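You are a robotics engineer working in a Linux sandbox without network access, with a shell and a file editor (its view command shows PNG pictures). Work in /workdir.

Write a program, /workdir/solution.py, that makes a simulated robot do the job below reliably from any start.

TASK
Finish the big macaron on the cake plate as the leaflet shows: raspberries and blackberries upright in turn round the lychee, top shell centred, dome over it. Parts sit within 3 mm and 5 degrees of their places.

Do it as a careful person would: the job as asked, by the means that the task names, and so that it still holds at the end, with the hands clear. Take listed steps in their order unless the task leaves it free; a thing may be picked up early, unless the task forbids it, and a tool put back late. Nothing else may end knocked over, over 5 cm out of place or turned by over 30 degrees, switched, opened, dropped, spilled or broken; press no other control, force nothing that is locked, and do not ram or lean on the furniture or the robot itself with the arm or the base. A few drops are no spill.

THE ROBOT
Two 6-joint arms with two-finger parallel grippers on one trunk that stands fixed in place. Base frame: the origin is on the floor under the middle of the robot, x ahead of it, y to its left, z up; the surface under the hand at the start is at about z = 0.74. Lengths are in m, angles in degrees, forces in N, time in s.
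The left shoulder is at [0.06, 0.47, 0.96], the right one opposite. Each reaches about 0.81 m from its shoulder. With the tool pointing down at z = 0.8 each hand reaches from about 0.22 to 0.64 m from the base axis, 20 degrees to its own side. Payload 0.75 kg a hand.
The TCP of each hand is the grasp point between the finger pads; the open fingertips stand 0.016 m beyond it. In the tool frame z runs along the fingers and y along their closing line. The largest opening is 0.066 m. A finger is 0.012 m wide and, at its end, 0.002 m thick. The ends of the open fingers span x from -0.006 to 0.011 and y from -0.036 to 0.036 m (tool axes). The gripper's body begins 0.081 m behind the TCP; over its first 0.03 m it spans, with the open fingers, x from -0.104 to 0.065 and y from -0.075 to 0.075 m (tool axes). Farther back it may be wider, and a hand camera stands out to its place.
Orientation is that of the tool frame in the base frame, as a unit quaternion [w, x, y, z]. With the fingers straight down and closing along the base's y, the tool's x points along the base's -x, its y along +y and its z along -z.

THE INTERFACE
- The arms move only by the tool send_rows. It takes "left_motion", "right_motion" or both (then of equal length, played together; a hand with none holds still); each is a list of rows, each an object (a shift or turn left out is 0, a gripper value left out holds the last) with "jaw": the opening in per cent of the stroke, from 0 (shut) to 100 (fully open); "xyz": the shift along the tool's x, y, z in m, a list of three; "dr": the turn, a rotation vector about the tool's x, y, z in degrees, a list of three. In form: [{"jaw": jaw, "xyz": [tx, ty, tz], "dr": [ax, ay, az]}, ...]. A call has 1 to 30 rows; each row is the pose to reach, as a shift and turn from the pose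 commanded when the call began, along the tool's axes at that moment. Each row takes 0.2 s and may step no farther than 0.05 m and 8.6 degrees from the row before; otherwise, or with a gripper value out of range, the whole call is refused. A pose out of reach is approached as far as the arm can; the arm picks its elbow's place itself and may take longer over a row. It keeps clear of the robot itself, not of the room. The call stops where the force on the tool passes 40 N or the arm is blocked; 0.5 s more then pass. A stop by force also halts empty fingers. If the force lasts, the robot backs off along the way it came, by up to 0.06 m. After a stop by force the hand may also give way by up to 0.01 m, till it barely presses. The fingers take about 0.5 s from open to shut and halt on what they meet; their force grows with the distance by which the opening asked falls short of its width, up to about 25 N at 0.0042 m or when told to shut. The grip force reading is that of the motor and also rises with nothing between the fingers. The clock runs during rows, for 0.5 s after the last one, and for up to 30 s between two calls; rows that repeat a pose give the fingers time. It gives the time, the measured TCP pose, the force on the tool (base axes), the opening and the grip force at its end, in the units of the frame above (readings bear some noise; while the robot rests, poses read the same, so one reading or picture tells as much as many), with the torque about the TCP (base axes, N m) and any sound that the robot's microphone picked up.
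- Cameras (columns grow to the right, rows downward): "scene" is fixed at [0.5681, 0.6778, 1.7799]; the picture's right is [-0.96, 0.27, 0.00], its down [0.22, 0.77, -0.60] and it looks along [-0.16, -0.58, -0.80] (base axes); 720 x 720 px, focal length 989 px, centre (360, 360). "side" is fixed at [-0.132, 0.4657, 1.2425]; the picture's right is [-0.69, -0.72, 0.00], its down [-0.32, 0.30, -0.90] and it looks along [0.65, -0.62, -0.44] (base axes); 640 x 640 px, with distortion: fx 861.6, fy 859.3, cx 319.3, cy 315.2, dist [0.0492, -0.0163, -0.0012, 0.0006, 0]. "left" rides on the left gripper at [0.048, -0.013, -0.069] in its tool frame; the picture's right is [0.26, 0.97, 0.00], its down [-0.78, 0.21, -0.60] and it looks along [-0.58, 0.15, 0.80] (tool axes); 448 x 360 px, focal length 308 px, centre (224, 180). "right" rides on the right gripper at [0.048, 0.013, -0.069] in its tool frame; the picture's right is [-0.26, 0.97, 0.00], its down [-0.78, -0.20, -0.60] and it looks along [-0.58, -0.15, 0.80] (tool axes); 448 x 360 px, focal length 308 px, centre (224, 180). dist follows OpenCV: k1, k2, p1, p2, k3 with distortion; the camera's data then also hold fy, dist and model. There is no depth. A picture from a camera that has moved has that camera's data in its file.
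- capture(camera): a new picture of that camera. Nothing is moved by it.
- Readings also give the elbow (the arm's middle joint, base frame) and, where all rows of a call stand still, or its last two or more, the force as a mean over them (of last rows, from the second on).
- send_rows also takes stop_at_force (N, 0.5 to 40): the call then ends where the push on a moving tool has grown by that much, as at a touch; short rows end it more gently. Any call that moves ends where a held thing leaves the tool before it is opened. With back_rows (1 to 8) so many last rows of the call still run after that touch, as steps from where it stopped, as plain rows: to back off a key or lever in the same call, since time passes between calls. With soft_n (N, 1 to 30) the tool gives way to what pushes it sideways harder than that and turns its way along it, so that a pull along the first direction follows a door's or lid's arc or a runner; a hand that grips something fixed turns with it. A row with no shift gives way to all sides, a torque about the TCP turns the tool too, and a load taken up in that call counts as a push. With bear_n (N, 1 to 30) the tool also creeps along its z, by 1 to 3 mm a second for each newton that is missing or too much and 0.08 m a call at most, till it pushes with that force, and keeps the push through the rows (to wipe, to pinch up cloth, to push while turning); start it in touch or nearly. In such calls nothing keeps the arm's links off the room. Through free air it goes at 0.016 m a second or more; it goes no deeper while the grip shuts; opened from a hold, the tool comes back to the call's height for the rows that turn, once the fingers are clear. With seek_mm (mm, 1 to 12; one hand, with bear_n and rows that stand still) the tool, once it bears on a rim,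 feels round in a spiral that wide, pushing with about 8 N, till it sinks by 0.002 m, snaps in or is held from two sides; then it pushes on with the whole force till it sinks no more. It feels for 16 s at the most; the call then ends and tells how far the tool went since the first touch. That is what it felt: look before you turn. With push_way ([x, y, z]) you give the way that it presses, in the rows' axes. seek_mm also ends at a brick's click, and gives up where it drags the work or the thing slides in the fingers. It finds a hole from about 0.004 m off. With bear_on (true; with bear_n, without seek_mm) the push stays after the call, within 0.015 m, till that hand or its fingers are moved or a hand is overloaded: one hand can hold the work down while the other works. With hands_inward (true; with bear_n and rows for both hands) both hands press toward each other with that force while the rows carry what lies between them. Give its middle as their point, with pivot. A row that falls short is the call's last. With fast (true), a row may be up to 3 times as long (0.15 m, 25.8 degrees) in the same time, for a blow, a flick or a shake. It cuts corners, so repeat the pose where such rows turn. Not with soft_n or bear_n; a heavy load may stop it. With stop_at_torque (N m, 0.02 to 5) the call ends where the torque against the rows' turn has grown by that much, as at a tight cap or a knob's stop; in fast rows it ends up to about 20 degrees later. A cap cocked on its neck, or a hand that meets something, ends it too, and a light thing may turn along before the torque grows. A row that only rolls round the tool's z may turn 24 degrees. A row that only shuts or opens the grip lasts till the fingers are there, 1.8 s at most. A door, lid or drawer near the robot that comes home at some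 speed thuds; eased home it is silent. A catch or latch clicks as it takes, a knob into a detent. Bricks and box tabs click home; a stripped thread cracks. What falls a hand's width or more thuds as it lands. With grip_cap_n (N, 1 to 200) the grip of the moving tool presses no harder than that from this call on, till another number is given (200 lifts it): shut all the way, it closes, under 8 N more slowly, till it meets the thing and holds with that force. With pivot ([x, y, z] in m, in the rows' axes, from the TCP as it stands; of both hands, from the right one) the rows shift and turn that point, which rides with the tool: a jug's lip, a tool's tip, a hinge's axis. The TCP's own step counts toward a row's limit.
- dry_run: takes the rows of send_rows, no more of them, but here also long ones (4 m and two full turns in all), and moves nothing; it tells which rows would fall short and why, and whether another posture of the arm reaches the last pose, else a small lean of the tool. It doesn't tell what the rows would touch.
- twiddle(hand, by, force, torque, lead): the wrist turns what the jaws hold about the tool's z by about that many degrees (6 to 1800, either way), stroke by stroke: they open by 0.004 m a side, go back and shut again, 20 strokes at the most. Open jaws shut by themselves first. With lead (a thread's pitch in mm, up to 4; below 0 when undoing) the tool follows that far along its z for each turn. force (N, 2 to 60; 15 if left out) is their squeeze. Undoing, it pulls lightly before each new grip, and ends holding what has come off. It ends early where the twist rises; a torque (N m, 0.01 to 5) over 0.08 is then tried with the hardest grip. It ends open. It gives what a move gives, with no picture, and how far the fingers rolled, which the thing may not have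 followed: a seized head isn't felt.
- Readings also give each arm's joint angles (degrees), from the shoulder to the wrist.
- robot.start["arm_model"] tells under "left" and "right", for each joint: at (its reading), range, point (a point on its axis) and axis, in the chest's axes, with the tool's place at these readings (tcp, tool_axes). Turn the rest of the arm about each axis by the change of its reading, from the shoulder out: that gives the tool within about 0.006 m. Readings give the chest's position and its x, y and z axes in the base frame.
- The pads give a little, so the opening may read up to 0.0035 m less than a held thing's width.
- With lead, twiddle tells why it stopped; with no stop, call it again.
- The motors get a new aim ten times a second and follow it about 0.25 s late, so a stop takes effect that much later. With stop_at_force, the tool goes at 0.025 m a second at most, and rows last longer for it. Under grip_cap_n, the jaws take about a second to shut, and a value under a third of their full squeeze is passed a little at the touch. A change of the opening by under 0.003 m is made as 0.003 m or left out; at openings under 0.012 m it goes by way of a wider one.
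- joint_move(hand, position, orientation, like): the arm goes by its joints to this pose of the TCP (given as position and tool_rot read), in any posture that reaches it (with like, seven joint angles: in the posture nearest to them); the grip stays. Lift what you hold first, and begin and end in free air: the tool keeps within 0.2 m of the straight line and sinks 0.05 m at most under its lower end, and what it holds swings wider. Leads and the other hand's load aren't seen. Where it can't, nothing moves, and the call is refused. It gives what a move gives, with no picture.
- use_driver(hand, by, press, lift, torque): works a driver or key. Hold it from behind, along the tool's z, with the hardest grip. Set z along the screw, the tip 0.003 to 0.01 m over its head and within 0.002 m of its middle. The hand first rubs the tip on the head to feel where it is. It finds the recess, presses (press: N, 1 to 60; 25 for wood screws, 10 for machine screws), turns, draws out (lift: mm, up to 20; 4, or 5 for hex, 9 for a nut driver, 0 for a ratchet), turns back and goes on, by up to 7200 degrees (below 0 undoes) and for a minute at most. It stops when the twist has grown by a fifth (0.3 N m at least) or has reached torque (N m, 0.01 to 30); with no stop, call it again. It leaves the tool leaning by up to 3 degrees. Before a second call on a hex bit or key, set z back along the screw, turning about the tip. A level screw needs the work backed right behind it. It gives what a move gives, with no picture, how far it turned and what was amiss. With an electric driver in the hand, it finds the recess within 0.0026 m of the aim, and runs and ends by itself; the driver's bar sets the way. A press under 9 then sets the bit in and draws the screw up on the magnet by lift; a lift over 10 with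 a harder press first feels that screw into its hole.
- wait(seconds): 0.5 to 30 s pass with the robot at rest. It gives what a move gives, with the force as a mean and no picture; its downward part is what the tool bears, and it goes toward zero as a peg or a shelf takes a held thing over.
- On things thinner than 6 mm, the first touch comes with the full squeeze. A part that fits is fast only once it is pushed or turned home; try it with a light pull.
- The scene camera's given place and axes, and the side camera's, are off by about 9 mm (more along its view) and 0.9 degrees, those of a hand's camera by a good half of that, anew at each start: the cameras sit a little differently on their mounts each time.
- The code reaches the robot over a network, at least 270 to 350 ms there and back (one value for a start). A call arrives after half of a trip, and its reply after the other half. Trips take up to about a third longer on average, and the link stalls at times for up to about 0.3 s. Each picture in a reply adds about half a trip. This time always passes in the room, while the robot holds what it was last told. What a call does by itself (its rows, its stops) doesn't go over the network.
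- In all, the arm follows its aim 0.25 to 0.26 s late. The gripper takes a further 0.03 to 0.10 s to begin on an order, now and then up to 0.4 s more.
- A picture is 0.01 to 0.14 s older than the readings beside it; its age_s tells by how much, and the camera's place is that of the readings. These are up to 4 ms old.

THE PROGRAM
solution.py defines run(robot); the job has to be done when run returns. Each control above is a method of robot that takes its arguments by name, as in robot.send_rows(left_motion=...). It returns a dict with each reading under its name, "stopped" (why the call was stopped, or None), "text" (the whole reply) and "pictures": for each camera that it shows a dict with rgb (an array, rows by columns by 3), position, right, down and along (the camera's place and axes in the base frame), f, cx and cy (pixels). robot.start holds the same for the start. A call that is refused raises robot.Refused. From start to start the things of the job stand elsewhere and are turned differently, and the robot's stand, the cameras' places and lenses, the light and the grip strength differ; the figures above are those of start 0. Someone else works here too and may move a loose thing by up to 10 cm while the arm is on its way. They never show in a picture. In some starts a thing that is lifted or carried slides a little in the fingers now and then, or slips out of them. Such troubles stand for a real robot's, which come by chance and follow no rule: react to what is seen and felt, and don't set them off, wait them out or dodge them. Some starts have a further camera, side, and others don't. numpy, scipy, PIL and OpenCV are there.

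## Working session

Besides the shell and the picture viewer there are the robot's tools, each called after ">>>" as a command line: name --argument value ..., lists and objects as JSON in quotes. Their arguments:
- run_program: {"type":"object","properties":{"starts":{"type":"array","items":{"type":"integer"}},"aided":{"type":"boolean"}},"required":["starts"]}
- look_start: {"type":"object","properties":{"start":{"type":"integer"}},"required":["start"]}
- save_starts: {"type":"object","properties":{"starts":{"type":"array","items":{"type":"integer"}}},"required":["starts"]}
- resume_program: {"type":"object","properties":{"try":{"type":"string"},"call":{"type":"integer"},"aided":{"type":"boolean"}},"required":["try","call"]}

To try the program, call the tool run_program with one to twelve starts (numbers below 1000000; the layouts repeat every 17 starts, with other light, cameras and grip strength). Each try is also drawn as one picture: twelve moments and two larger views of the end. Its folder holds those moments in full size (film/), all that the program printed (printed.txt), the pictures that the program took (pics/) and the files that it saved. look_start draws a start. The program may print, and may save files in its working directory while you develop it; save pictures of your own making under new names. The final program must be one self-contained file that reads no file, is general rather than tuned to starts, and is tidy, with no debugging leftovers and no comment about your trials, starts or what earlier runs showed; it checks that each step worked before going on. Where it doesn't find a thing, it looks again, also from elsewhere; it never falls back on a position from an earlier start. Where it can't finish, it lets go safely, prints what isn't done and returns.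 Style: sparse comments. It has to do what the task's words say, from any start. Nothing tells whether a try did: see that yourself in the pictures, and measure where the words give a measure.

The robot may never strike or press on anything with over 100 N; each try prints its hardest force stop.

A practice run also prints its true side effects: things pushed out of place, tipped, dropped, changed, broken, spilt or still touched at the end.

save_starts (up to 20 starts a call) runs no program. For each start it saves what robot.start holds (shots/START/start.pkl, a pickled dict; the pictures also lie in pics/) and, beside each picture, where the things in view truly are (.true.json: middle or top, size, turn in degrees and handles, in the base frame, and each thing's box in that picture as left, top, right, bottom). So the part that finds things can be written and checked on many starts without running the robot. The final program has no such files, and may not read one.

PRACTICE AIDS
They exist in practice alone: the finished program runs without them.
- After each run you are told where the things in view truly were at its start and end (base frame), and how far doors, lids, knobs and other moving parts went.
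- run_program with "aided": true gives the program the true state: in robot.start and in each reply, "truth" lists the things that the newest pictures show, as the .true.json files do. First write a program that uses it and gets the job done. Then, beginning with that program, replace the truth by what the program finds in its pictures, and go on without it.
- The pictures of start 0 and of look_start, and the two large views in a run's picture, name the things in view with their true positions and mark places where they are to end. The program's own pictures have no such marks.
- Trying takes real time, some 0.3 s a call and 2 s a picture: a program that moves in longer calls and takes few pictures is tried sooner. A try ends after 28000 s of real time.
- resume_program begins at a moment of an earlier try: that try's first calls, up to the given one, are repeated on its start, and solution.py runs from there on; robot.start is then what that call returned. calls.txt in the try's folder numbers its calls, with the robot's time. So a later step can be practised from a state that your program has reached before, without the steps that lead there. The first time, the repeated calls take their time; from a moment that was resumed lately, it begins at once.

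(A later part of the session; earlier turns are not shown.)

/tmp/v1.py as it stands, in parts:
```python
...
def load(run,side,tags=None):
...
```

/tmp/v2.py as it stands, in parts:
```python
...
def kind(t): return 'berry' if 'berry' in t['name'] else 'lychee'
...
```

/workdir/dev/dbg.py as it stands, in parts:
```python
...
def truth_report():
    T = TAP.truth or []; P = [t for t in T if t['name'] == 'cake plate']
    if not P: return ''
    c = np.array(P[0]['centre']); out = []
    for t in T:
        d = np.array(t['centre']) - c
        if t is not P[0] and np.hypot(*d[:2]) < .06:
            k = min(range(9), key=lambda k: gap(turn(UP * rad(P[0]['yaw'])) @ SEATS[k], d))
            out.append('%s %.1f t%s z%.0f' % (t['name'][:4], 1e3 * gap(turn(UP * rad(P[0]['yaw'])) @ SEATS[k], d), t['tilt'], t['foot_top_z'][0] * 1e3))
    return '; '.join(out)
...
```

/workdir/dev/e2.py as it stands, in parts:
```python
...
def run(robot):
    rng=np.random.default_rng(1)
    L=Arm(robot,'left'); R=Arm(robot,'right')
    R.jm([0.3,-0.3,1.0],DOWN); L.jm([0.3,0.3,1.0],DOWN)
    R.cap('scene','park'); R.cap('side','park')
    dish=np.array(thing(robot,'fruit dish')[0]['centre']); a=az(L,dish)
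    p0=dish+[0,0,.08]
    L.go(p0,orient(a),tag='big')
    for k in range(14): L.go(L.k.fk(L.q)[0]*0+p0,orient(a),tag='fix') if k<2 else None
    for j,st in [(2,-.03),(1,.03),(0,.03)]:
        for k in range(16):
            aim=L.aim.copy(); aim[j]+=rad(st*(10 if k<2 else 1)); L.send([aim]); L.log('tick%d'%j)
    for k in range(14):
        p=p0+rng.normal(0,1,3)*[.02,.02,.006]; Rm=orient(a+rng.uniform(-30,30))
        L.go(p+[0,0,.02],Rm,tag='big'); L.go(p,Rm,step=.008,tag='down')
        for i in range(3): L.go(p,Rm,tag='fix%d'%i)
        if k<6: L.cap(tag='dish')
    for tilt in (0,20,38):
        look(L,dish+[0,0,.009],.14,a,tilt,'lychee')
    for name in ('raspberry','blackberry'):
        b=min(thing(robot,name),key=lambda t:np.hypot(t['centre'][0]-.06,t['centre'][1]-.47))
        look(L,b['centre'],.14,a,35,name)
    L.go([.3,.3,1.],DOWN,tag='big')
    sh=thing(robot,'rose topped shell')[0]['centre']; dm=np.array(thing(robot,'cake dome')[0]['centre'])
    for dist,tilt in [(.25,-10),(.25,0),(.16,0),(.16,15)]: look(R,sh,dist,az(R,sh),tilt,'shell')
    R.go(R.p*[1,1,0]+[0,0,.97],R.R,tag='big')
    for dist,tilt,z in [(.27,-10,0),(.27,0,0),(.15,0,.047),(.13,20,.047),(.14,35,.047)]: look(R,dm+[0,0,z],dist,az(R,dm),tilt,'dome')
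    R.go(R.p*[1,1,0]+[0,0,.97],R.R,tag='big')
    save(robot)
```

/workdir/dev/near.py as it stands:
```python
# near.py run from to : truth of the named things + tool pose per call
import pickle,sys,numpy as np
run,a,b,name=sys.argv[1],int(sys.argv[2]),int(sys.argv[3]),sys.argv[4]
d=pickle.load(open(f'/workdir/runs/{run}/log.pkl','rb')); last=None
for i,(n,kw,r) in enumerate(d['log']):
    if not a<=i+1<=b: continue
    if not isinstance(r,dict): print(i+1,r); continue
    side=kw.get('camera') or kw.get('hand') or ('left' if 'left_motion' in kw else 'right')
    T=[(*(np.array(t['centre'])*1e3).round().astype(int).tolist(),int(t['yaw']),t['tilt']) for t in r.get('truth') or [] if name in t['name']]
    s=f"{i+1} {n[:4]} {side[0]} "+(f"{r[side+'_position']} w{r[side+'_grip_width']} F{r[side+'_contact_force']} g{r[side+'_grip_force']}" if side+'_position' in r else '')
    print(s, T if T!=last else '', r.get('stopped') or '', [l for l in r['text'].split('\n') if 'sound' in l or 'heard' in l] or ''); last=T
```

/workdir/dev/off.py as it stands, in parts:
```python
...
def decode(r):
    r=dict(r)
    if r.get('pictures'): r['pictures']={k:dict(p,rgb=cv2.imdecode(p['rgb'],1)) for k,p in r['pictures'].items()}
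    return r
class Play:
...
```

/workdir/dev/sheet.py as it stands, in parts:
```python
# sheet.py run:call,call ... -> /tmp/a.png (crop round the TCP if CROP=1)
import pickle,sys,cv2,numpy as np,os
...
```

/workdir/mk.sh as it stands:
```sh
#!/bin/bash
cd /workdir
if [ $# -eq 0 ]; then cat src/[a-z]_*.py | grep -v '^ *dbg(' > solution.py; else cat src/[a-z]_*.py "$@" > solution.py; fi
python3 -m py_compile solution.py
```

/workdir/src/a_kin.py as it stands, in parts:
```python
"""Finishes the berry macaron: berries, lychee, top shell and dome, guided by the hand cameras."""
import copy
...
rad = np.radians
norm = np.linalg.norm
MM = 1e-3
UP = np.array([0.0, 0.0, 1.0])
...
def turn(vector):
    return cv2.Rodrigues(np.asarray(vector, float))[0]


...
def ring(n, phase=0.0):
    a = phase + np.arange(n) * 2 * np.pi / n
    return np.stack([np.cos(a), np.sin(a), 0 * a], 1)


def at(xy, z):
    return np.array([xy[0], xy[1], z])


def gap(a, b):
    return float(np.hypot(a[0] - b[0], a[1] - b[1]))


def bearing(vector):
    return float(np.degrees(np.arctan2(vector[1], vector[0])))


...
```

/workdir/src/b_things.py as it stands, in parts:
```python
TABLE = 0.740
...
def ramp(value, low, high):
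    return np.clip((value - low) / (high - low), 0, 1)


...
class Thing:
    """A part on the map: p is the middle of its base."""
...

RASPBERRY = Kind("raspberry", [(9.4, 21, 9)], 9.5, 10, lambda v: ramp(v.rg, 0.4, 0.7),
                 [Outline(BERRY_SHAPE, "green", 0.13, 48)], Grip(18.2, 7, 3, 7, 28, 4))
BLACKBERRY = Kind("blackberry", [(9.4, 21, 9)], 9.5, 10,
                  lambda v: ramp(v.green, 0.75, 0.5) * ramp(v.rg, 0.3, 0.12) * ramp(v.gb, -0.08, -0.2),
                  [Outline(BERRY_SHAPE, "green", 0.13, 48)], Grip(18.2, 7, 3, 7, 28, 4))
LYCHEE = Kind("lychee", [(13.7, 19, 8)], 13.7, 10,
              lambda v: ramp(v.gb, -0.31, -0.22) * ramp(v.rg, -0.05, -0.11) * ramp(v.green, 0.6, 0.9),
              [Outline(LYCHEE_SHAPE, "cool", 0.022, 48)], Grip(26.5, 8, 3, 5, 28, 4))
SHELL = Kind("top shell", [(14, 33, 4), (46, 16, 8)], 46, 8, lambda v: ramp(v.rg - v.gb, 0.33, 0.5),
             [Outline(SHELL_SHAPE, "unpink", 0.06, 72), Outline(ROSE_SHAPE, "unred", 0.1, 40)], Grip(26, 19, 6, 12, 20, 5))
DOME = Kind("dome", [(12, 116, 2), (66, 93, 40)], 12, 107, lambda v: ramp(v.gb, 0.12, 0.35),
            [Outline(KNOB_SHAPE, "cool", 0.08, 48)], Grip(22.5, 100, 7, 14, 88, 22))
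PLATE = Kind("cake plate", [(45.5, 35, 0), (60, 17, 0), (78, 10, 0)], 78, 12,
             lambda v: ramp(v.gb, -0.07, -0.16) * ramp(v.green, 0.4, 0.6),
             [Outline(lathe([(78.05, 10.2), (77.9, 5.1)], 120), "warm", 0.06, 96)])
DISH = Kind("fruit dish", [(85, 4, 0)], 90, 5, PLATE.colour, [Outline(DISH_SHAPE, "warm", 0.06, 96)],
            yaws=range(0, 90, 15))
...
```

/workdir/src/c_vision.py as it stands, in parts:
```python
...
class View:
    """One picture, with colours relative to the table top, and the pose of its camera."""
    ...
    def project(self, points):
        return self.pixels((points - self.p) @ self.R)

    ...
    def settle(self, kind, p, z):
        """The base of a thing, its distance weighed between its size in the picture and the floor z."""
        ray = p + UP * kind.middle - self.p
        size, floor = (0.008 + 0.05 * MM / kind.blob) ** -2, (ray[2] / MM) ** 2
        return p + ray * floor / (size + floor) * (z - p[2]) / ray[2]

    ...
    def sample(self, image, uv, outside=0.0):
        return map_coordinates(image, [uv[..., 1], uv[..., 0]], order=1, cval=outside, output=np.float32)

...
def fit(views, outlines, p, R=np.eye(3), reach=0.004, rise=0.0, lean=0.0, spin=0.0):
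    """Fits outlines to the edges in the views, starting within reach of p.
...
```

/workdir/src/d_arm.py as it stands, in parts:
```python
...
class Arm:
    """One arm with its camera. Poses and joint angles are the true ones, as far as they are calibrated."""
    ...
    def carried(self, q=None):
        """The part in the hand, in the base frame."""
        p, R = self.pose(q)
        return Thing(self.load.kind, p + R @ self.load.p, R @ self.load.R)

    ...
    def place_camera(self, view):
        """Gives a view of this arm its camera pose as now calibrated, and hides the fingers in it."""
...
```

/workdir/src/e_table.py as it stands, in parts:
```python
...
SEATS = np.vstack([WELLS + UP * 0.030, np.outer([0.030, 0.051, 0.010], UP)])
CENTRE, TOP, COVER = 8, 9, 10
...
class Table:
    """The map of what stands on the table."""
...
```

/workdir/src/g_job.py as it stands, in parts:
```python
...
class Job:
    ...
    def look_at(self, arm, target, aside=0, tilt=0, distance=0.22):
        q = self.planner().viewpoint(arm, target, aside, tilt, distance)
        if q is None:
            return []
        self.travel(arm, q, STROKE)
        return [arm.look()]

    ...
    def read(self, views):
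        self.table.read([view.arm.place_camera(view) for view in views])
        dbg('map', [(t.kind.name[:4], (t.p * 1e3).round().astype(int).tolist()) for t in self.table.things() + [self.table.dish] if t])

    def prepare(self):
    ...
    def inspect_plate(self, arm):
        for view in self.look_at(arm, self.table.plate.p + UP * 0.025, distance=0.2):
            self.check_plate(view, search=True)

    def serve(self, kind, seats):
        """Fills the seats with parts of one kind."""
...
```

```bash
cd /workdir && cat > dev/snap.py <<'EOF'
exec(open('/workdir/dev/off.py').read())
KINDS={k.name:k for k in (RASPBERRY,BLACKBERRY,LYCHEE,SHELL,DOME,PLATE,DISH)}
def thing_of(s): return s and Thing(KINDS[s[0]],s[1].copy(),s[2].copy())
class Snaps:
    def __init__(s,run):
        s.run=run; s.P=Play(run); s.snaps=s.P.d['snaps']; s.arms={k:Arm(s.P,k) for k in('left','right')}; s.by={x['n']:x for x in s.snaps}
    def rgb(s,x): return cv2.imdecode(s.P.log[x['n']-1][2]['pictures'][x['side']]['rgb'],1)
    def view(s,x):
        a=s.arms[x['side']]; a.joint_error,a.mount,a.lift,a.motors,a.width=x['je'],x['mount'],x['lift'],x['motors'],x['width']
        a.load=thing_of(x['load'])
        v=View(decode(s.P.log[x['n']-1][2])['pictures'][x['side']],x['wood']); v.arm,v.motors,v.width=a,x['motors'],x['width']
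        return a.place_camera(v)
    def table(s,x):
        T=Table(); T.plate,T.dish=thing_of(x['plate']),thing_of(x['dish']); T.loose=[thing_of(t) for t in x['loose']]; T.seated={k:thing_of(t) for k,t in x['seated'].items()}; return T
    def truth(s,x):
        for n in range(x['n'],0,-1):
            r=s.P.log[n-1][2]
            if isinstance(r,dict) and r.get('truth'): return r['truth']
def runs(prefix): return sorted([p.split('/')[-1] for p in glob.glob(f'/workdir/runs/{prefix}_start*')],key=lambda r:int(r.split('start')[1]))
def sheet(ims,cols,path='/tmp/a.png'):
    ims=list(ims); ims+=[ims[0]*0]*(-len(ims)%cols)
    cv2.imwrite(path,np.vstack([np.hstack(ims[i:i+cols]) for i in range(0,len(ims),cols)])[:,:,::-1])
def label(im,t):
    im=np.ascontiguousarray(im); cv2.putText(im,t,(3,12),0,.42,(0,255,0),1); return im
EOF
cat > /tmp/t.py <<'EOF'
exec(open('/workdir/dev/snap.py').read())
# in-hand image shift by template matching, closed picture vs later ones; plus the widths
for run in runs('012'):
    S=Snaps(run); out=[]; prev=None
    for x in S.snaps:
        if x['load'] is None: prev=x; ref=None; continue
        k=KINDS[x['load'][0]]
        if ref is None:
            v=S.view(x); c=v.project(v.arm.carried().p+v.arm.carried().R[:,2]*(0.026 if k is SHELL else k.middle)); c=np.int32(c.round()); r=17
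            hp=lambda im:(lambda g:g-cv2.GaussianBlur(g,(0,0),4))(np.log(np.float32(im).sum(2)+30))
            ref=hp(S.rgb(prev))[c[1]-r:c[1]+r,c[0]-r:c[0]+r]; w0=prev['width']
        m=cv2.matchTemplate(hp(S.rgb(x))[c[1]-r-14:c[1]+r+14,c[0]-r-14:c[0]+r+14],ref,cv2.TM_CCOEFF_NORMED); j,i=np.unravel_index(m.argmax(),m.shape)
        if (k is not LYCHEE and k is not DOME and (abs(i-14)+abs(j-14)>1 or m.max()<.5)) or abs(x['width']-w0)>.00025: out.append(f"{x['n']}{k.name[:2]}({i-14},{j-14}){m.max():.2f},{(x['width']-w0)*1e3:.1f}")
    print(run,' '.join(out))
EOF
python3 /tmp/t.py; sed -n '/\[28[0-9]/,/\[306/p' runs/012_start2/dbg.txt | cut -c1-200 | tail -9
```

```text
012_start0 62ra(0,0)0.48,0.0 64ra(0,0)0.45,0.0 66ra(0,-2)0.45,7.0 86ra(6,-7)0.86,7.0 110ra(-2,-2)0.48,7.0 129ra(-1,-3)0.89,7.0 148ra(-2,-4)0.50,7.0 169ra(1,-4)0.84,7.0 191ra(-2,-1)0.54,7.0 209bl(3,-6)0.72,7.0 231bl(0,-1)0.59,7.0 251bl(0,-4)0.87,7.0 270bl(-1,-7)0.63,7.0 289bl(0,-4)0.83,7.0 302bl(-1,-1)0.57,0.0 304bl(-1,-1)0.54,0.0 308bl(-1,-1)0.53,0.0 310bl(-1,-5)0.52,7.0 329ly(0,-3)0.62,4.9 349ly(11,14)0.21,5.3
012_start2 67ra(1,-11)0.73,7.1 87ra(0,3)0.80,7.1 105ra(0,-3)0.89,6.9 123ra(7,-7)0.60,6.9 141ra(0,-3)0.90,6.9 166ra(-1,-8)0.64,7.1 188bl(1,-4)0.75,6.9 210bl(0,-4)0.45,7.1 229bl(2,-7)0.85,6.9 252bl(0,-9)0.55,7.1 272bl(0,2)0.78,0.0 274bl(0,2)0.80,7.2 292ly(1,-2)0.69,4.8 307ly(5,-2)0.14,-18.4 347ly(4,-10)0.28,5.0 361to(0,-1)0.37,0.0 362to(0,0)0.38,0.0
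012_start3 64ra(0,-3)0.67,7.1 86ra(1,-4)0.82,6.9 101ra(0,0)0.40,0.0 103ra(0,0)0.37,0.0 105ra(0,0)0.39,0.0 107ra(5,-3)0.29,7.1 122ra(0,0)0.39,0.0 124ra(0,0)0.40,0.0 128ra(0,0)0.43,0.0 130ra(-3,-4)0.46,7.0 153bl(-1,-4)0.48,7.0 177bl(4,-14)0.63,7.1 201bl(-1,-12)0.81,7.0 223bl(0,-4)0.56,6.9 243bl(0,-1)0.47,7.1 264ly(0,2)0.35,4.9 287to(0,-4)0.42,12.0 309do(2,1)0.74,14.1
012_start5 66ra(2,-6)0.71,7.0 86ra(-1,-1)0.71,7.0 108ra(-2,1)0.83,7.2 126ra(-1,-2)0.72,7.0 146ra(0,-10)0.82,7.2 167ra(-2,-2)0.71,7.0 208bl(-3,-6)0.70,6.8 228bl(-1,-4)0.72,6.8 250bl(0,-1)0.82,7.0 265bl(0,-5)0.58,0.0 267bl(0,-5)0.57,0.0 269bl(0,-5)0.59,0.0 271bl(-1,-4)0.58,7.0 293bl(1,-9)0.79,7.0 313bl(-2,-3)0.60,6.8 336ly(-3,-12)0.67,5.0 359ly(-1,-4)0.42,5.0 373to(0,-1)0.66,-0.6 375to(0,-1)0.66,-0.6 379to(0,-1)0.65,-0.6 381to(2,-5)0.63,11.4 404do(-2,-5)0.89,13.8
012_start6 
012_start7 68ra(-2,-6)0.65,6.8 85ra(1,-6)0.65,6.8 105ra(0,-6)0.59,6.8 124ra(2,-4)0.84,6.8 167ra(1,-4)0.60,6.8 187bl(2,-5)0.56,6.9 205bl(0,-4)0.55,6.9 228bl(-1,-5)0.87,6.8 251bl(-1,-5)0.53,7.2 276bl(-1,-7)0.83,7.2 296bl(-3,-3)0.56,6.9 315ly(-1,-5)0.54,4.9 334to(1,-3)0.59,11.8 355do(2,-3)0.91,13.7
012_start8 66ra(0,-5)0.78,7.0 83ra(1,-6)0.63,7.0 107ra(0,2)0.86,6.8 128ra(0,-1)0.74,7.0 149ra(1,-2)0.82,7.1 170ra(0,-3)0.75,7.0 189bl(-3,-1)0.63,7.0 212bl(3,-4)0.68,7.0 231bl(-2,-3)0.87,6.8 252bl(0,-4)0.75,7.0 271bl(0,-2)0.75,7.0 291ly(-1,-7)0.65,4.9
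012_start9 67ra(0,-4)0.75,7.0 88ra(1,-7)0.75,6.9 107ra(0,-2)0.77,7.0 126ra(0,-3)0.82,7.0 144bl(0,-7)0.71,7.0 164bl(0,-5)0.78,7.0 183bl(1,-6)0.61,7.2 206bl(1,-4)0.65,7.0 225ly(0,-4)0.55,4.8 247to(5,0)0.66,12.0 272do(-1,-3)0.67,14.0
012_start11 68ra(-1,-6)0.66,7.0 87ra(1,-9)0.76,7.1 130ra(0,-6)0.69,7.0 150ra(0,-5)0.81,7.0 169ra(-1,-4)0.74,6.9 189bl(-2,-8)0.67,7.1 210bl(-4,-4)0.75,7.0 231bl(4,-9)0.73,7.0 250bl(-1,-1)0.84,7.0 266bl(-1,-1)0.54,0.0 270bl(2,-6)0.58,7.1 290ly(-2,-5)0.58,5.1 311ly(-2,0)0.52,4.8 331to(3,-6)0.42,11.8
012_start12 70ra(1,-10)0.80,7.0 89ra(0,-7)0.79,7.0 111ra(-1,-11)0.70,7.0 123ra(1,-1)0.54,-0.2 125ra(1,-1)0.55,-0.2 128ra(1,-1)0.57,-0.2 130ra(8,-5)0.56,6.8 148bl(3,-6)0.73,7.0 168bl(-1,-6)0.67,7.0 188bl(1,-13)0.63,7.0 208bl(1,-13)0.54,7.1 229ly(2,-6)0.25,5.1
012_start13 69ra(-1,2)0.80,0.0 71ra(-2,3)0.80,6.9 90ra(5,-9)0.72,7.0 103ra(1,-1)0.75,0.0 110ra(2,-9)0.76,7.0 133ra(2,-4)0.83,7.0 156ra(2,-7)0.71,7.0 177bl(0,-3)0.69,7.0 195bl(0,-2)0.79,7.0 244bl(3,-7)0.59,7.0 269bl(1,-10)0.84,7.0 286bl(2,-5)0.45,-1.2 288bl(2,-5)0.49,-1.2 290bl(2,-5)0.49,-1.2 292bl(-2,1)0.61,5.8 311ly(-2,1)0.48,4.9
012_start14 68ra(2,0)0.86,7.1 86ra(1,-9)0.81,7.1 104ra(0,-2)0.78,6.8 123ra(-2,2)0.89,7.1 141bl(-2,-6)0.77,6.8 159bl(1,-7)0.73,6.8 178bl(0,-4)0.68,7.1 198bl(2,-6)0.65,6.8 211ly(0,1)0.33,-0.3 216ly(0,1)0.36,-0.3 218ly(-1,-3)0.33,4.7 240to(4,-2)0.59,12.1 264do(-3,-5)0.60,14.0
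[294 597s]  placed [-0.4865  0.6536  0.2334]
[294 597s] TRUTH rasp 1.6 t0 z770; blac 0.4 t0 z770; rasp 0.7 t0 z770; blac 0.4 t0 z770; rasp 0.3 t0 z770; blac 1.1 t0 z770; rasp 1.0 t0 z770; blac 1.1 t0 z770
[294 597s] plan 2.427 ('right', 'lychee', array([0.4195, 0.0681, 0.7442]), 'tilt', 17, 'yaw', 56, 88, 'seat', 8, array([ 0.4049, -0.1132,  0.77  ]))
[297 609s]  locate lychee [ 1.2176 -1.3816  0.0062] dz 0.5572 1 0.9583 0.9783
[299 612s]  locate lychee [-0.3919 -0.1729  0.046 ] dz 0.5081 1 1 0.9848
[304 623s]  closed 0.0239
[305 623s]  locate lychee [ 1.5181  0.9781 -0.6063] dz -0.5659 0.8333 0.925 0.9749
[305 623s]  held [ 2.7889 -0.0198  4.2116]
[306 625s] TROUBLE the right arm stopped: stopped in row 3 (right hand): the held thing left the tool; the commanded pose is now the measured one
```

```bash
cd /workdir && cat > /tmp/t.py <<'EOF'
exec(open('/workdir/dev/snap.py').read())
ims=[]
for run,n in (('012_start5',265),('012_start13',286),('012_start5',373),('012_start14',211),('012_start12',123),('012_start13',205)):
    S=Snaps(run); i=[x['n'] for x in S.snaps].index(n)
    for x in S.snaps[i-1:i+1]:
        im=S.rgb(x); big=n==373
        im=cv2.resize(im[0:300,75:375] if big else im[65:205,150:290],(330,330),interpolation=cv2.INTER_CUBIC); im=np.uint8(255*(im/255.)**.7)
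        ims.append(label(im,f"{run[4:]}:{x['n']} {x['width']}"))
sheet(ims,4)
EOF
python3 /tmp/t.py; python3 dev/near.py 012_start5 261 266 blackb | cut -c1-220;  python3 dev/near.py 012_start13 282 287 blackb| cut -c1-220; python3 dev/near.py 012_start5 369 374 rose| cut -c1-220; python3 dev/near.py 012_start14 207 212 lych| cut -c1-220; grep -h "in hand" runs/012_start5/dbg.txt | sed -n '19,20p;27,28p'
```

```text
261 send r [0.4115, 0.0351, 0.7639] w0.0174 F[2.4, 4.9, -0.6] g6.3 [(362, -198, 780, -65, 0), (415, 25, 755, 42, 0), (523, 70, 754, 156, 0), (340, -137, 780, -132, 0)]  
262 capt r    
263 send r [0.411, 0.0349, 0.792] w0.0174 F[-0.4, -2.1, -1.1] g5.6 [(362, -198, 780, -65, 0), (414, 24, 783, 41, 0), (523, 70, 754, 156, 0), (340, -137, 780, -132, 0)]  
264 send r [0.3187, -0.1758, 0.817] w0.0174 F[-0.7, -1.5, -0.9] g6.2 [(362, -198, 780, -65, 0), (321, -185, 805, 77, 0), (523, 70, 754, 156, 0), (340, -137, 780, -132, 0)]  
265 capt r    
266 send r [0.3183, -0.1683, 0.7989] w0.0174 F[0.0, -0.7, -0.5] g5.9 [(362, -198, 780, -65, 0), (321, -177, 788, 77, 1), (523, 70, 754, 156, 0), (340, -137, 780, -132, 0)]  
282 send r [0.4459, 0.0755, 0.7758] w0.0176 F[1.1, 1.4, 0.4] g3.5 [(449, 74, 755, -41, 2), (449, -27, 780, 79, 0), (417, -58, 780, 119, 0), (481, -59, 780, -114, 0)]  
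283 capt r    
284 send r [0.4464, 0.0765, 0.8061] w0.0164 F[2.3, 3.2, 1.0] g4.2 [(450, 75, 784, -42, 9), (449, -27, 780, 79, 0), (417, -58, 780, 119, 0), (481, -59, 780, -114, 0)]  
285 send r [0.4296, -0.0922, 0.827] w0.0164 F[0.7, 1.0, -0.4] g4.4 [(434, -95, 806, -89, 9), (449, -27, 780, 79, 0), (417, -58, 780, 119, 0), (481, -59, 780, -114, 0)]  
286 capt r    
287 send r [0.4448, -0.0902, 0.8075] w0.0164 F[-1.0, -2.5, -0.6] g4.5 [(449, -94, 787, -89, 9), (449, -27, 780, 79, 0), (417, -58, 780, 119, 0), (481, -59, 780, -114, 0)]  
369 send r [0.3459, -0.4023, 0.7787] w0.0246 F[1.2, -0.6, 0.6] g3.9 [(342, -406, 761, -100, 0)]  
370 capt r    
371 send r [0.3469, -0.4037, 0.806] w0.0246 F[0.6, 0.0, -1.5] g3.9 [(343, -407, 788, -100, 0)]  
372 send r [0.3527, -0.1575, 0.8458] w0.024 F[-0.3, -0.6, -0.3] g6.1 [(352, -168, 827, -62, 0)]  
373 capt r    
374 send r [0.3516, -0.158, 0.8353] w0.024 F[-1.0, -1.0, -0.7] g5.6 [(351, -169, 817, -62, 0)]  
207 send l [0.4554, 0.2666, 0.797] w0.0251 F[-1.0, -0.5, 0.7] g3.7 [(453, 266, 781, -98, 0)]  
208 send l [0.4177, 0.0487, 0.822] w0.0251 F[-0.5, 1.0, -0.9] g4.0 [(415, 47, 806, -138, 0)]  
209 capt l    
210 send l [0.42, 0.0447, 0.8035] w0.0248 F[-0.5, 0.6, -0.5] g3.9 [(417, 43, 788, -138, 0)]  
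211 capt l    
212 send l [0.4203, 0.0429, 0.7989] w0.0248 F[1.3, -1.7, -0.7] g4.2 [(417, 41, 783, -138, 1)]  
[265 535s]  in hand [1.1819 0.0123 2.1137] 0.7292 0.7714 0.0174
[267 538s]  in hand [ 0.3269 -0.263   3.1396] 0.75 0.6667 0.0174
[353 701s]  in hand [ 2.7369  1.068  -6.3138] 0.7292 0.6857 0.025
[355 704s]  in hand [ 4.4888  1.1103 -8.9866] 0.7083 0.5882 0.025
```

View /tmp/a.png

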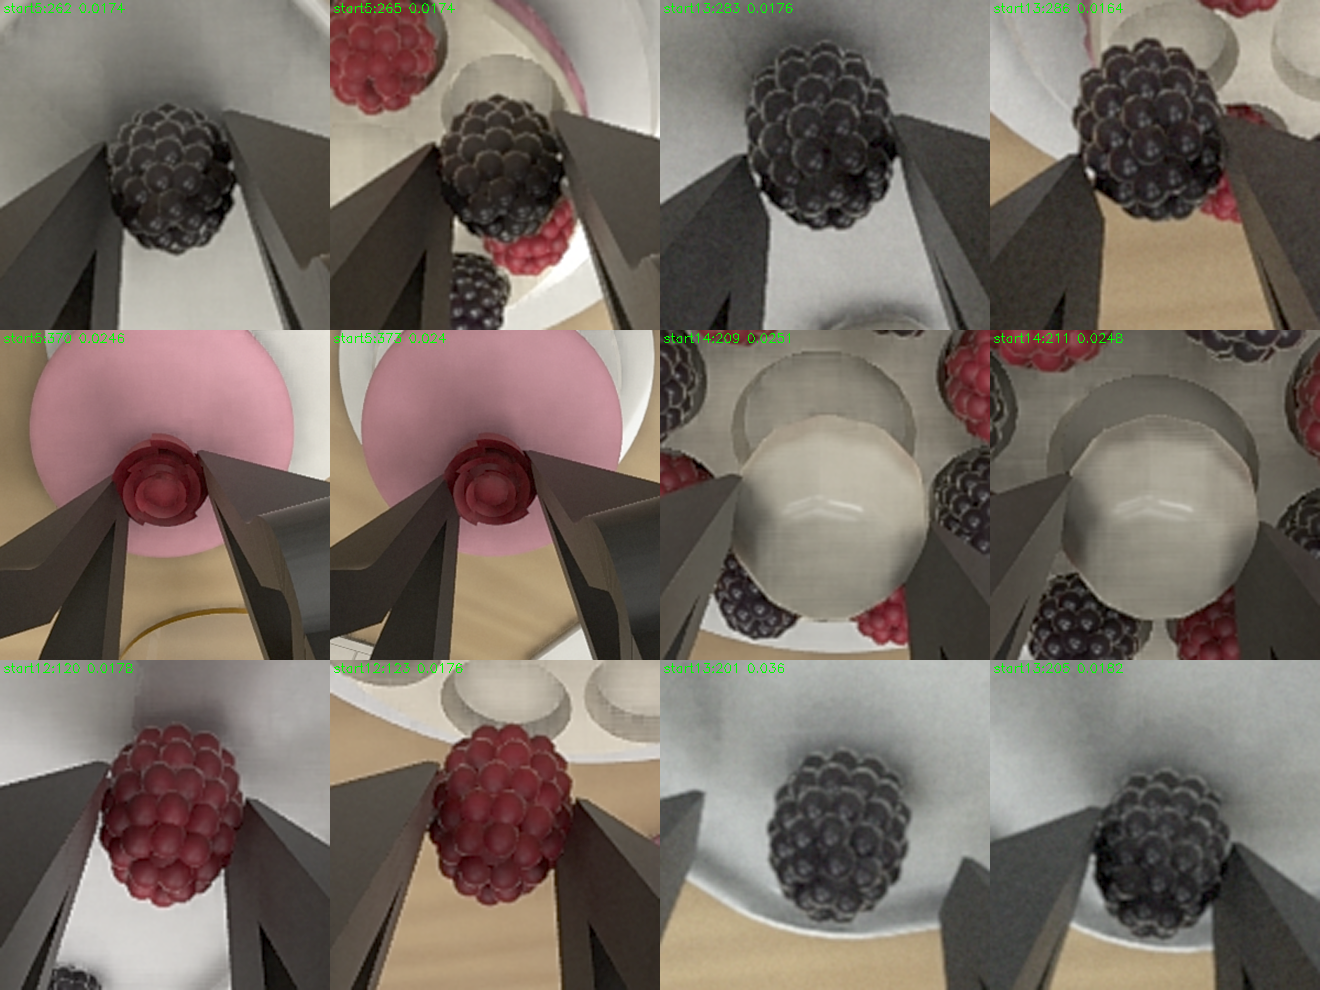

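```bash
cd /workdir && cat > dev/stat.py <<'EOF'
exec(open('/workdir/dev/snap.py').read())
NAME={'raspberry':'raspberry','blackberry':'blackberry','lychee':'peeled lychee','top shell':'rose topped shell','dome':'cake dome'}
def releases(run):
    S=Snaps(run)
    for i,x in enumerate(S.snaps[:-1]):
        y=S.snaps[i+1]
        if x['load'] and x['tag']=='put' and y['load'] and y['width']>x['width']+.003: yield S,i,x
def true_of(S,x,kind,p):
    T=[t for t in S.truth(x) if t['name']==NAME[kind]]; t=min(T,key=lambda t:gap(t['centre'],p)); return at(t['centre'],t['foot_top_z'][0]),t
def true_plate(S,x):
    for n in range(x['n'],0,-1):
        r=S.P.log[n-1][2]
        for t in (r.get('truth') or []) if isinstance(r,dict) else []:
            if t['name']=='cake plate': return at(t['centre'],TABLE),turn(UP*rad(t['yaw']))
if __name__=='__main__':
  rows=[]
  for run in runs(sys.argv[1]):
    for S,i,x in releases(run):
        p,R=x['tool']; est=p+R@x['load'][1]; pl=x['plate']
        if gap(est,pl[1])>.05: continue
        tr,t=true_of(S,x,x['load'][0],est); tp,tR=true_plate(S,x)
        zk={'top shell':[9],'dome':[10]}.get(x['load'][0],range(9))
        e_est=min((est-pl[1]-pl[2]@SEATS[k] for k in zk),key=norm); e_tr=min((tr-tp-tR@SEATS[k] for k in zk),key=norm)
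        yaw=bearing(-R[:,0]); Y=turn(UP*rad(yaw)); tilt=np.degrees(np.arccos(-R[2,2]))
        rows.append([list(NAME).index(x['load'][0]),tilt,*(Y.T@e_est*1e3),*(Y.T@(e_tr-e_est)*1e3),t['tilt'],int(run.split('start')[1]),x['n'],x['side']=='left',np.degrees(x['motors'][2])])
  A=np.array(rows); np.set_printoptions(precision=2)
  for name,m in (('rasp',A[:,0]==0),('black',A[:,0]==1),('lychee',A[:,0]==2),('shell',A[:,0]==3),('dome',A[:,0]==4),('berry tilt<15',(A[:,0]<2)&(A[:,1]<15)),('berry tilt>15',(A[:,0]<2)&(A[:,1]>=15)),('berry left',(A[:,0]<2)&(A[:,11]==1)),('berry right',(A[:,0]<2)&(A[:,11]==0))):
    print(name,m.sum(),'est mean',A[m,2:5].mean(0),'sd',A[m,2:5].std(0),'| err mean',A[m,5:8].mean(0),'sd',A[m,5:8].std(0))
  tot=A[:,2:5]+A[:,5:8]
  for r,t in zip(A,tot):
    if np.hypot(*t[:2])>2.0 or t[2]>4.5 or r[8]>4: print(r[[9,10,0,1,12,8]].round(),'est',r[2:5],'err',r[5:8])
EOF
python3 dev/stat.py 012
```

```text
rasp 44 est mean [-0.01 -0.02  1.51] sd [0.41 0.36 0.92] | err mean [-0.27  0.02  0.24] sd [0.79 0.47 0.58]
black 44 est mean [ 0.07 -0.04  1.67] sd [0.41 0.39 0.85] | err mean [-0.55  0.13  0.19] sd [0.69 0.56 0.74]
lychee 11 est mean [0.07 0.06 1.88] sd [0.35 0.34 0.86] | err mean [-0.56  0.19  0.12] sd [0.78 0.6  0.67]
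shell 6 est mean [0.27 0.15 1.65] sd [0.23 0.27 0.49] | err mean [-0.69  0.15 -1.15] sd [0.48 0.29 1.47]
dome 5 est mean [-0.11  0.16  1.23] sd [0.64 0.4  0.28] | err mean [ 0.29  0.01 -1.03] sd [0.69 0.6  0.34]
berry tilt<15 43 est mean [ 0.05 -0.03  1.59] sd [0.45 0.33 0.81] | err mean [-0.42  0.05  0.34] sd [0.79 0.55 0.59]
berry tilt>15 45 est mean [ 0.01 -0.03  1.59] sd [0.38 0.41 0.95] | err mean [-0.41  0.09  0.1 ] sd [0.72 0.49 0.71]
berry left 38 est mean [0.06 0.03 1.84] sd [0.39 0.41 1.07] | err mean [-0.16  0.07  0.24] sd [0.66 0.55 0.65]
berry right 50 est mean [ 0.01 -0.07  1.4 ] sd [0.43 0.33 0.66] | err mean [-0.61  0.07  0.2 ] sd [0.76 0.5  0.67]
[  8. 126.   0.   6.  89.   0.] est [0.3  0.09 1.16] err [-2.97  0.26  0.84]
[  8. 187.   1.  12.  91.   1.] est [-0.6   0.27  1.68] err [-2.26  0.63  1.32]
[  8. 210.   1.  17.  83.   1.] est [-0.35 -0.62  1.96] err [-1.8  -0.07  0.04]
[  8. 289.   2.  22.  96.   0.] est [-0.52 -0.44  2.94] err [-0.87 -1.   -0.94]
[ 13. 108.   0.  26.  46.   0.] est [-0.25 -0.06  3.19] err [-1.88 -0.13 -1.19]
[ 13. 175.   1.  22.  47.   0.] est [-0.75 -0.38  1.62] err [-1.38 -0.22 -0.62]
[ 13. 290.   1.  22.  86.   9.] est [0.73 0.1  1.4 ] err [-0.59  0.94 -1.4 ]
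[ 13. 309.   2.  22.  41.   0.] est [0.09 0.3  1.  ] err [-2.25  0.3  -1.  ]
```

```bash
cd /workdir && cp dev/stat.py dev/relstat.py && rm dev/stat.py && cat > /tmp/t.py <<'EOF'
__name__='x'
exec(open('/workdir/dev/relstat.py').read())
prof=np.array([(0,0),(4,0),(6.7, 0.4), (7.9, 2), (8.6, 3.6), (9.0, 5), (9.3, 8), (9.14, 10.8), (8.65, 13.3),(7.85, 15.5), (6.75, 17.4), (5.4, 18.9), (3.8, 20.1), (1.5, 20.9),(0,21)])
arc=np.r_[0,np.cumsum(norm(np.diff(prof,axis=0),axis=1))]; s=np.arange(6,arc[-1],.1); r=np.interp(s,arc,prof[:,0]); z=np.interp(s,arc,prof[:,1])
nr=np.gradient(z); nz=-np.gradient(r); n=np.hypot(nr,nz); nr/=n; nz/=n
r=np.maximum(r-.4*nr,0); z=z-.4*nz
az=rad(np.arange(0,360,.6)); P=np.stack([r[:,None]*np.cos(az),r[:,None]*np.sin(az),z[:,None]+0*az],-1)*MM; N=np.stack([nr[:,None]*np.cos(az),nr[:,None]*np.sin(az),nz[:,None]+0*az],-1)
acc={k:[0,0] for k in('raspberry','blackberry')}; data=[]
for run in runs('012'):
    S=Snaps(run)
    for i,x in enumerate(S.snaps):
        if x['tag']!='pick' or x['width']<.03 or x['width']>.04 or S.snaps[i-1]['tag']!='pick': continue
        v=S.view(x); tip=x['tool'][0]; t=min([t for t in x['loose']],key=lambda t:norm(t[1]-tip))
        if t[0] not in acc: continue
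        k=KINDS[t[0]]; m=fit([v],k.outlines,t[1],reach=.004,rise=.004)
        if m.support<.8: continue
        _,tr=true_of(S,x,t[0],m.p); Y=turn(UP*rad(tr['yaw'])); W=P@Y.T+m.p; d=v.p-W; c=((N@Y.T)*d).sum(-1)/norm(d,axis=-1)
        g=np.log(v.green+.02); g=g-cv2.GaussianBlur(g,(0,0),4); w=ramp(c,.45,.8)
        acc[t[0]][0]+=w*v.sample(g,v.project(W)); acc[t[0]][1]+=w
ims=[np.uint8(np.clip(128+a/(w+.5)*500,0,255))[::-1] for a,w in acc.values()]
print(len(s),s[-1],np.c_[s,r,z][::15].round(1).tolist())
cv2.imwrite('/tmp/a.png',cv2.resize(np.vstack(ims),None,fx=2,fy=2))
EOF
python3 /tmp/t.py
```

```text
268 32.6999999999999 [[6.0, 5.9, 0.7], [7.5, 6.8, 1.3], [9.0, 7.6, 2.4], [10.5, 8.2, 3.8], [12.0, 8.6, 5.1], [13.5, 8.8, 6.6], [15.0, 8.9, 8.0], [16.5, 8.8, 9.5], [18.0, 8.7, 11.0], [19.5, 8.4, 12.4], [21.0, 8.0, 13.8], [22.5, 7.5, 15.2], [24.0, 6.8, 16.5], [25.5, 6.0, 17.6], [27.0, 5.0, 18.7], [28.5, 3.8, 19.6], [30.0, 2.6, 20.1], [31.5, 1.3, 20.5]]
```

View /tmp/a.png

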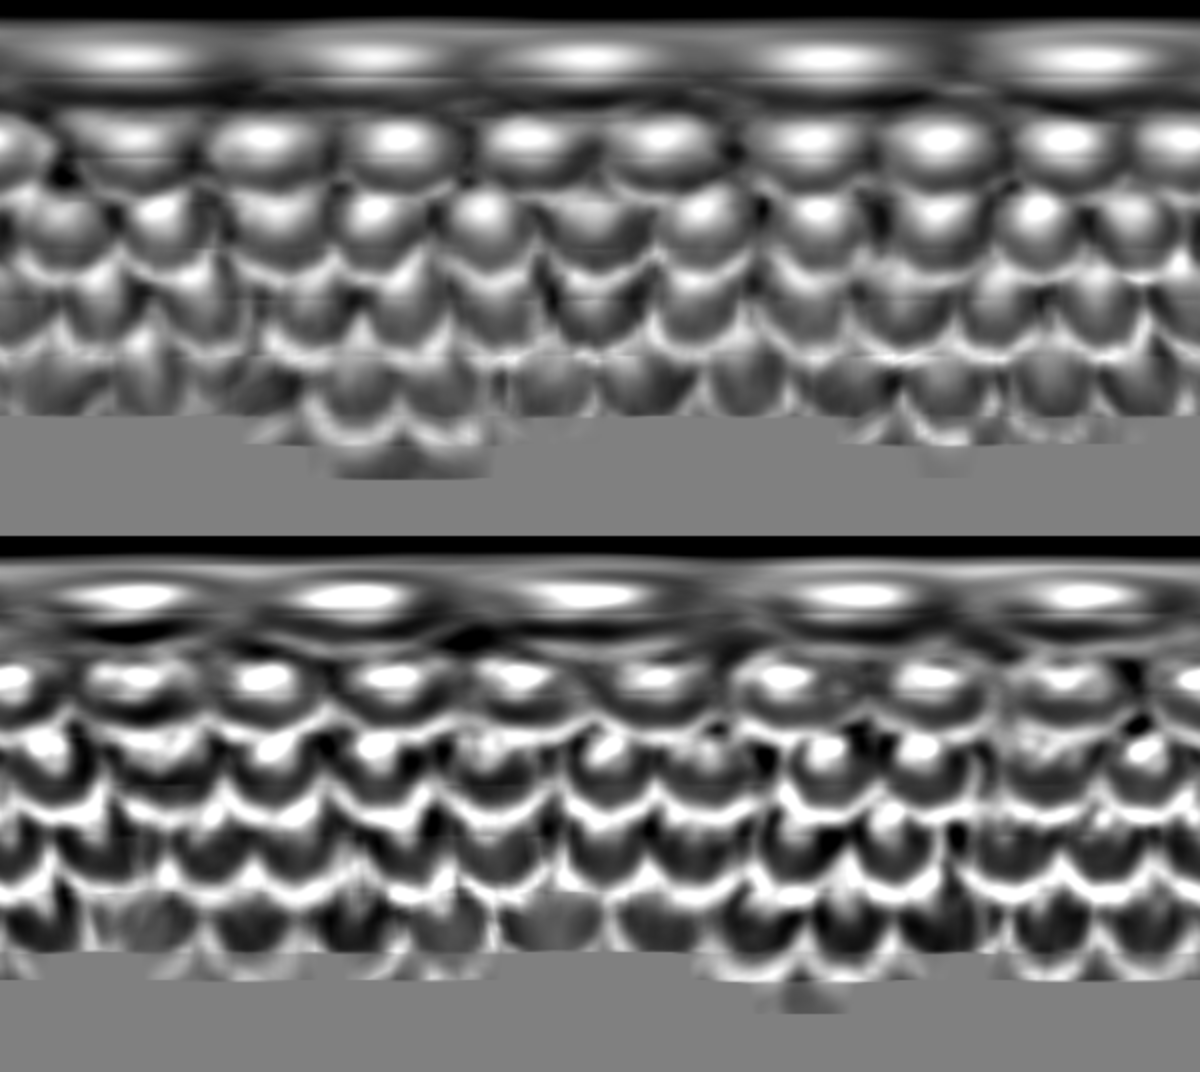

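```bash
cd /workdir && cat > dev/berrydata.py <<'EOF'
__name__='x'
exec(open('/workdir/dev/relstat.py').read())
# patches round berries with their truth, for the drupelet matcher
def berry_samples(prefix):
    for run in runs(prefix):
        S=Snaps(run)
        for i,x in enumerate(S.snaps):
            if x['tag'] not in('pick','put') : continue
            v=S.view(x); tip=x['tool'][0]
            if x['load']:
                t=v.arm.carried(); what='open' if x['width']>.022 else 'held'
                if what=='open': t.p=at(t.p,.770 if t.p[2]>.76 else .744)
            else:
                ts=[thing_of(t) for t in x['loose']+list(x['seated'].values())]; t=min(ts,key=lambda t:gap(t.p,tip+x['tool'][1][:,2]*.02))
                what='after' if x['tag']=='put' else 'closed' if x['width']<.022 else 'near' if S.snaps[i-1]['tag']=='pick' else 'watch'
                if x['tag']=='pick':
                    m=fit([v],t.kind.outlines,t.p,reach=.004,rise=.004)
                    if m.support<.7: continue
                    t.p=v.settle(t.kind,m.p,.744)
            if t.kind not in(RASPBERRY,BLACKBERRY): continue
            tp,tr=true_of(S,x,t.kind.name,t.p)
            if norm(tp-t.p)<.008: yield dict(run=run,n=x['n'],what=what,kind=t.kind.name,p=t.p,tp=tp,yaw=tr['yaw'],tilt=tr['tilt']),v
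EOF
cat > /tmp/t.py <<'EOF'
exec(open('/workdir/dev/berrydata.py').read())
D=[]
for d,v in berry_samples('012'):
    c=d['p']+UP*.010; w=(c-v.p)/norm(c-v.p); a=np.cross(v.R[:,1],w); a/=norm(a); b=np.cross(w,a)
    l=np.arange(-56,57)*.25*MM; uv=v.project(c+l[None,:,None]*a+l[:,None,None]*b)
    d.update(A=np.array([a,b,w]),dist=norm(c-v.p),red=v.sample(v.red,uv,np.nan),green=v.sample(v.green,uv,np.nan),hid=v.sample(v.hidden,uv,1)); D.append(d)
pickle.dump(D,open('/tmp/berry.pkl','wb'))
import collections; print(collections.Counter(d['what'] for d in D))
EOF
time python3 /tmp/t.py
cat > /tmp/t2.py <<'EOF'
exec(open('/workdir/dev/snap.py').read())
D=pickle.load(open('/tmp/berry.pkl','rb'))
def centres(d,rho,eps=1.,wd=.25,sig=.0):
    g=np.log(np.nan_to_num(d['green'],nan=.3)+.03)
    if sig: g=cv2.GaussianBlur(g,(0,0),sig)
    z=cv2.Sobel(g,-1,1,0)+1j*cv2.Sobel(g,-1,0,1); ok=d['hid']<.01; m=np.abs(z)**2
    z=z*z/(m+eps*np.median(m[36:77,36:77])+1e-9)*ok
    l=np.arange(-13,14)*.25; k=l[None]+1j*l[:,None]; K=np.exp(-.5*((abs(k)-rho)/wd)**2)*(k/(abs(k)+1e-9))**2; K/=abs(K).sum()
    return cv2.filter2D(np.float32(z.real),-1,np.float32(K.real))+cv2.filter2D(np.float32(z.imag),-1,np.float32(K.imag))
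def proj(d,P):
    L=(P-[0,0,10])@d['A'].T; return L[...,:2]/(1+L[...,2:]/(d['dist']*1e3))*4+56, L
if __name__=='__main__':
  N=[d for d in D if d['what']=='near']
  for rho in(1.8,2.1,2.4,2.7):
    M=[centres(d,rho) for d in N]; out=[]
    for cnt,ph,r0,z0 in((5,.5,2.5,18),(9,0,4.8,15.5),(11,.5,6,12.5),(12,0,6.7,9),(12,.5,6.7,5.5),(11,0,6,2.5),(12,0,6,2.5),(10,0,6,2.5)):
        rr,zz=np.meshgrid(r0+np.arange(-1.5,1.6,.1),z0+np.arange(-1.5,1.6,.1)); tot=0;n=0
        for d,m in zip(N,M):
            U=ring(cnt,ph*2*np.pi/cnt+rad(d['yaw'])); P=U*rr[...,None,None]+UP*zz[...,None,None]
            nn=U*r0+UP*(z0-8)*.7; vis=(nn/norm(nn,axis=1)[:,None])@-d['A'][2]>.3
            uv,_=proj(d,P[:,:,vis]); tot=tot+map_coordinates(m,[uv[...,1],uv[...,0]],order=1).sum(-1); n+=vis.sum()
        k=np.unravel_index(tot.argmax(),tot.shape); out.append(f"{cnt}:{rr[k]:.1f},{zz[k]:.1f}={tot.max()/n:.3f}")
    print(rho,*out)
  ims=[]
  for d in D[3:400:25]:
    ims.append(np.vstack([np.uint8(np.clip(np.nan_to_num(d['green'])**.6*300,0,255)),np.uint8(np.clip(128+centres(d,2.3)*400,0,255))]))
  sheet([cv2.resize(np.dstack([i]*3),None,fx=1.4,fy=1.4) for i in ims],8)
EOF
python3 /tmp/t2.py
```

```text
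Counter({'watch': 95, 'near': 92, 'after': 92, 'held': 91, 'open': 91, 'closed': 88})
1.8 5:3.0,19.0=0.178 9:5.7,16.3=0.219 11:7.2,13.1=0.198 12:7.8,9.6=0.142 12:7.5,5.9=0.168 11:4.7,1.0=0.069 12:4.6,1.0=0.044 10:6.1,2.1=0.195
2.1 5:2.7,18.8=0.153 9:5.4,16.2=0.176 11:6.8,13.1=0.147 12:7.4,9.8=0.104 12:7.2,6.1=0.119 11:4.5,1.2=0.082 12:4.5,1.1=0.053 10:6.0,2.5=0.200
2.4 5:2.5,18.4=0.126 9:5.0,16.1=0.140 11:6.4,13.1=0.111 12:7.0,9.9=0.083 12:6.9,6.4=0.088 11:4.5,1.5=0.084 12:4.5,1.5=0.064 10:5.8,2.7=0.175
2.7 5:2.2,18.1=0.104 9:4.6,16.0=0.108 11:6.1,13.3=0.090 12:6.9,10.4=0.071 12:6.7,6.6=0.069 11:4.9,2.2=0.073 12:4.5,1.8=0.054 10:5.4,2.7=0.114
real	0m8.240s
user	0m8.189s
sys	0m0.205s
```

View /tmp/a.png

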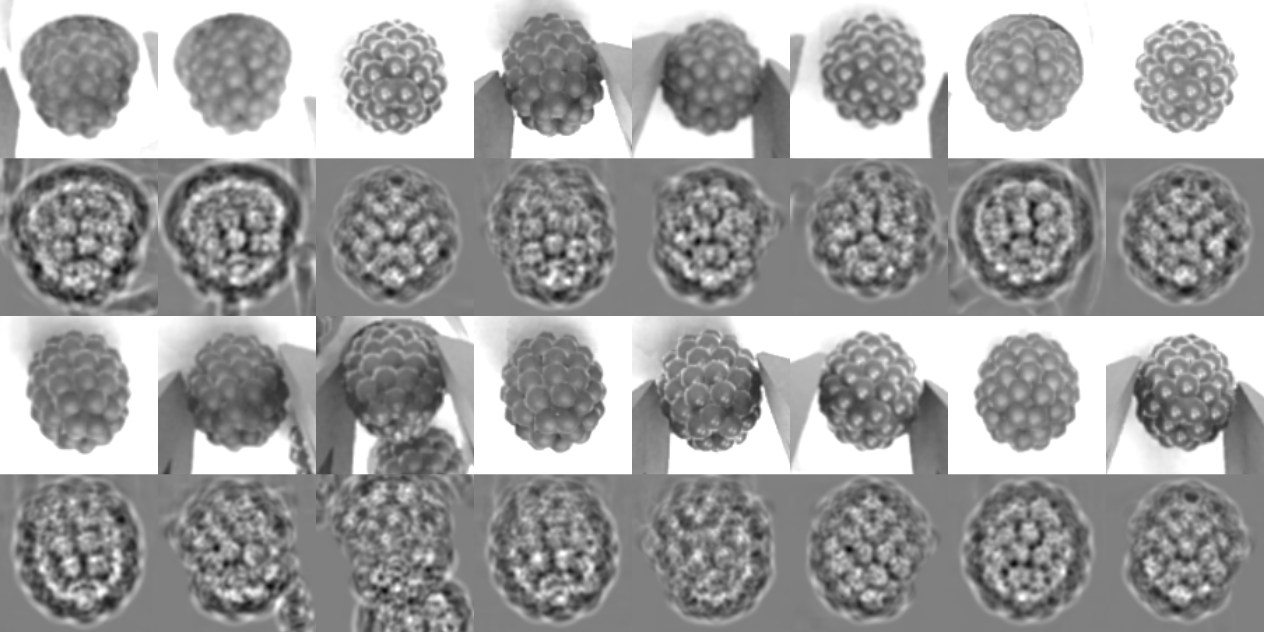

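```bash
cd /workdir && cat > dev/x4.py <<'EOF'

RNG = np.random.default_rng(5)
OFF = [None]
_bring = Arm.bring
def bring(self, point, target, R, across, height):
    if self.load and target[2] > .76:
        a = RNG.uniform(0, 2 * np.pi); m = RNG.uniform(2.3, 4.5) * MM
        target = target + m * np.array([np.cos(a), np.sin(a), 0]) + UP * 0.002
    _bring(self, point, target, R, across, height)
Arm.bring = bring
def work(self):
    global RNG
    RNG = np.random.default_rng(int(abs(self.robot.start['truth'][0]['centre'][1]) * 1e3))
    table = self.table
    self.prepare()
    arm = min(self.arms, key=lambda arm: gap(arm.chain.shoulder, table.plate.p))
    self.inspect_plate(arm)
    self.serve(RASPBERRY, range(0, 8, 2))
    self.serve(BLACKBERRY, range(1, 8, 2))
    self.serve(LYCHEE, [CENTRE])
    for aside, tilt, d in ((0, 0, .16), (40, 0, .16), (-40, 0, .16), (0, -15, .16), (0, -25, .16), (0, -15, .2)):
        self.look_at(arm, table.plate.p + UP * 0.035, aside, tilt, d)
Job.work = work
EOF
./mk.sh dev/x4.py dev/dbg.py
```

```text
(no output)
```

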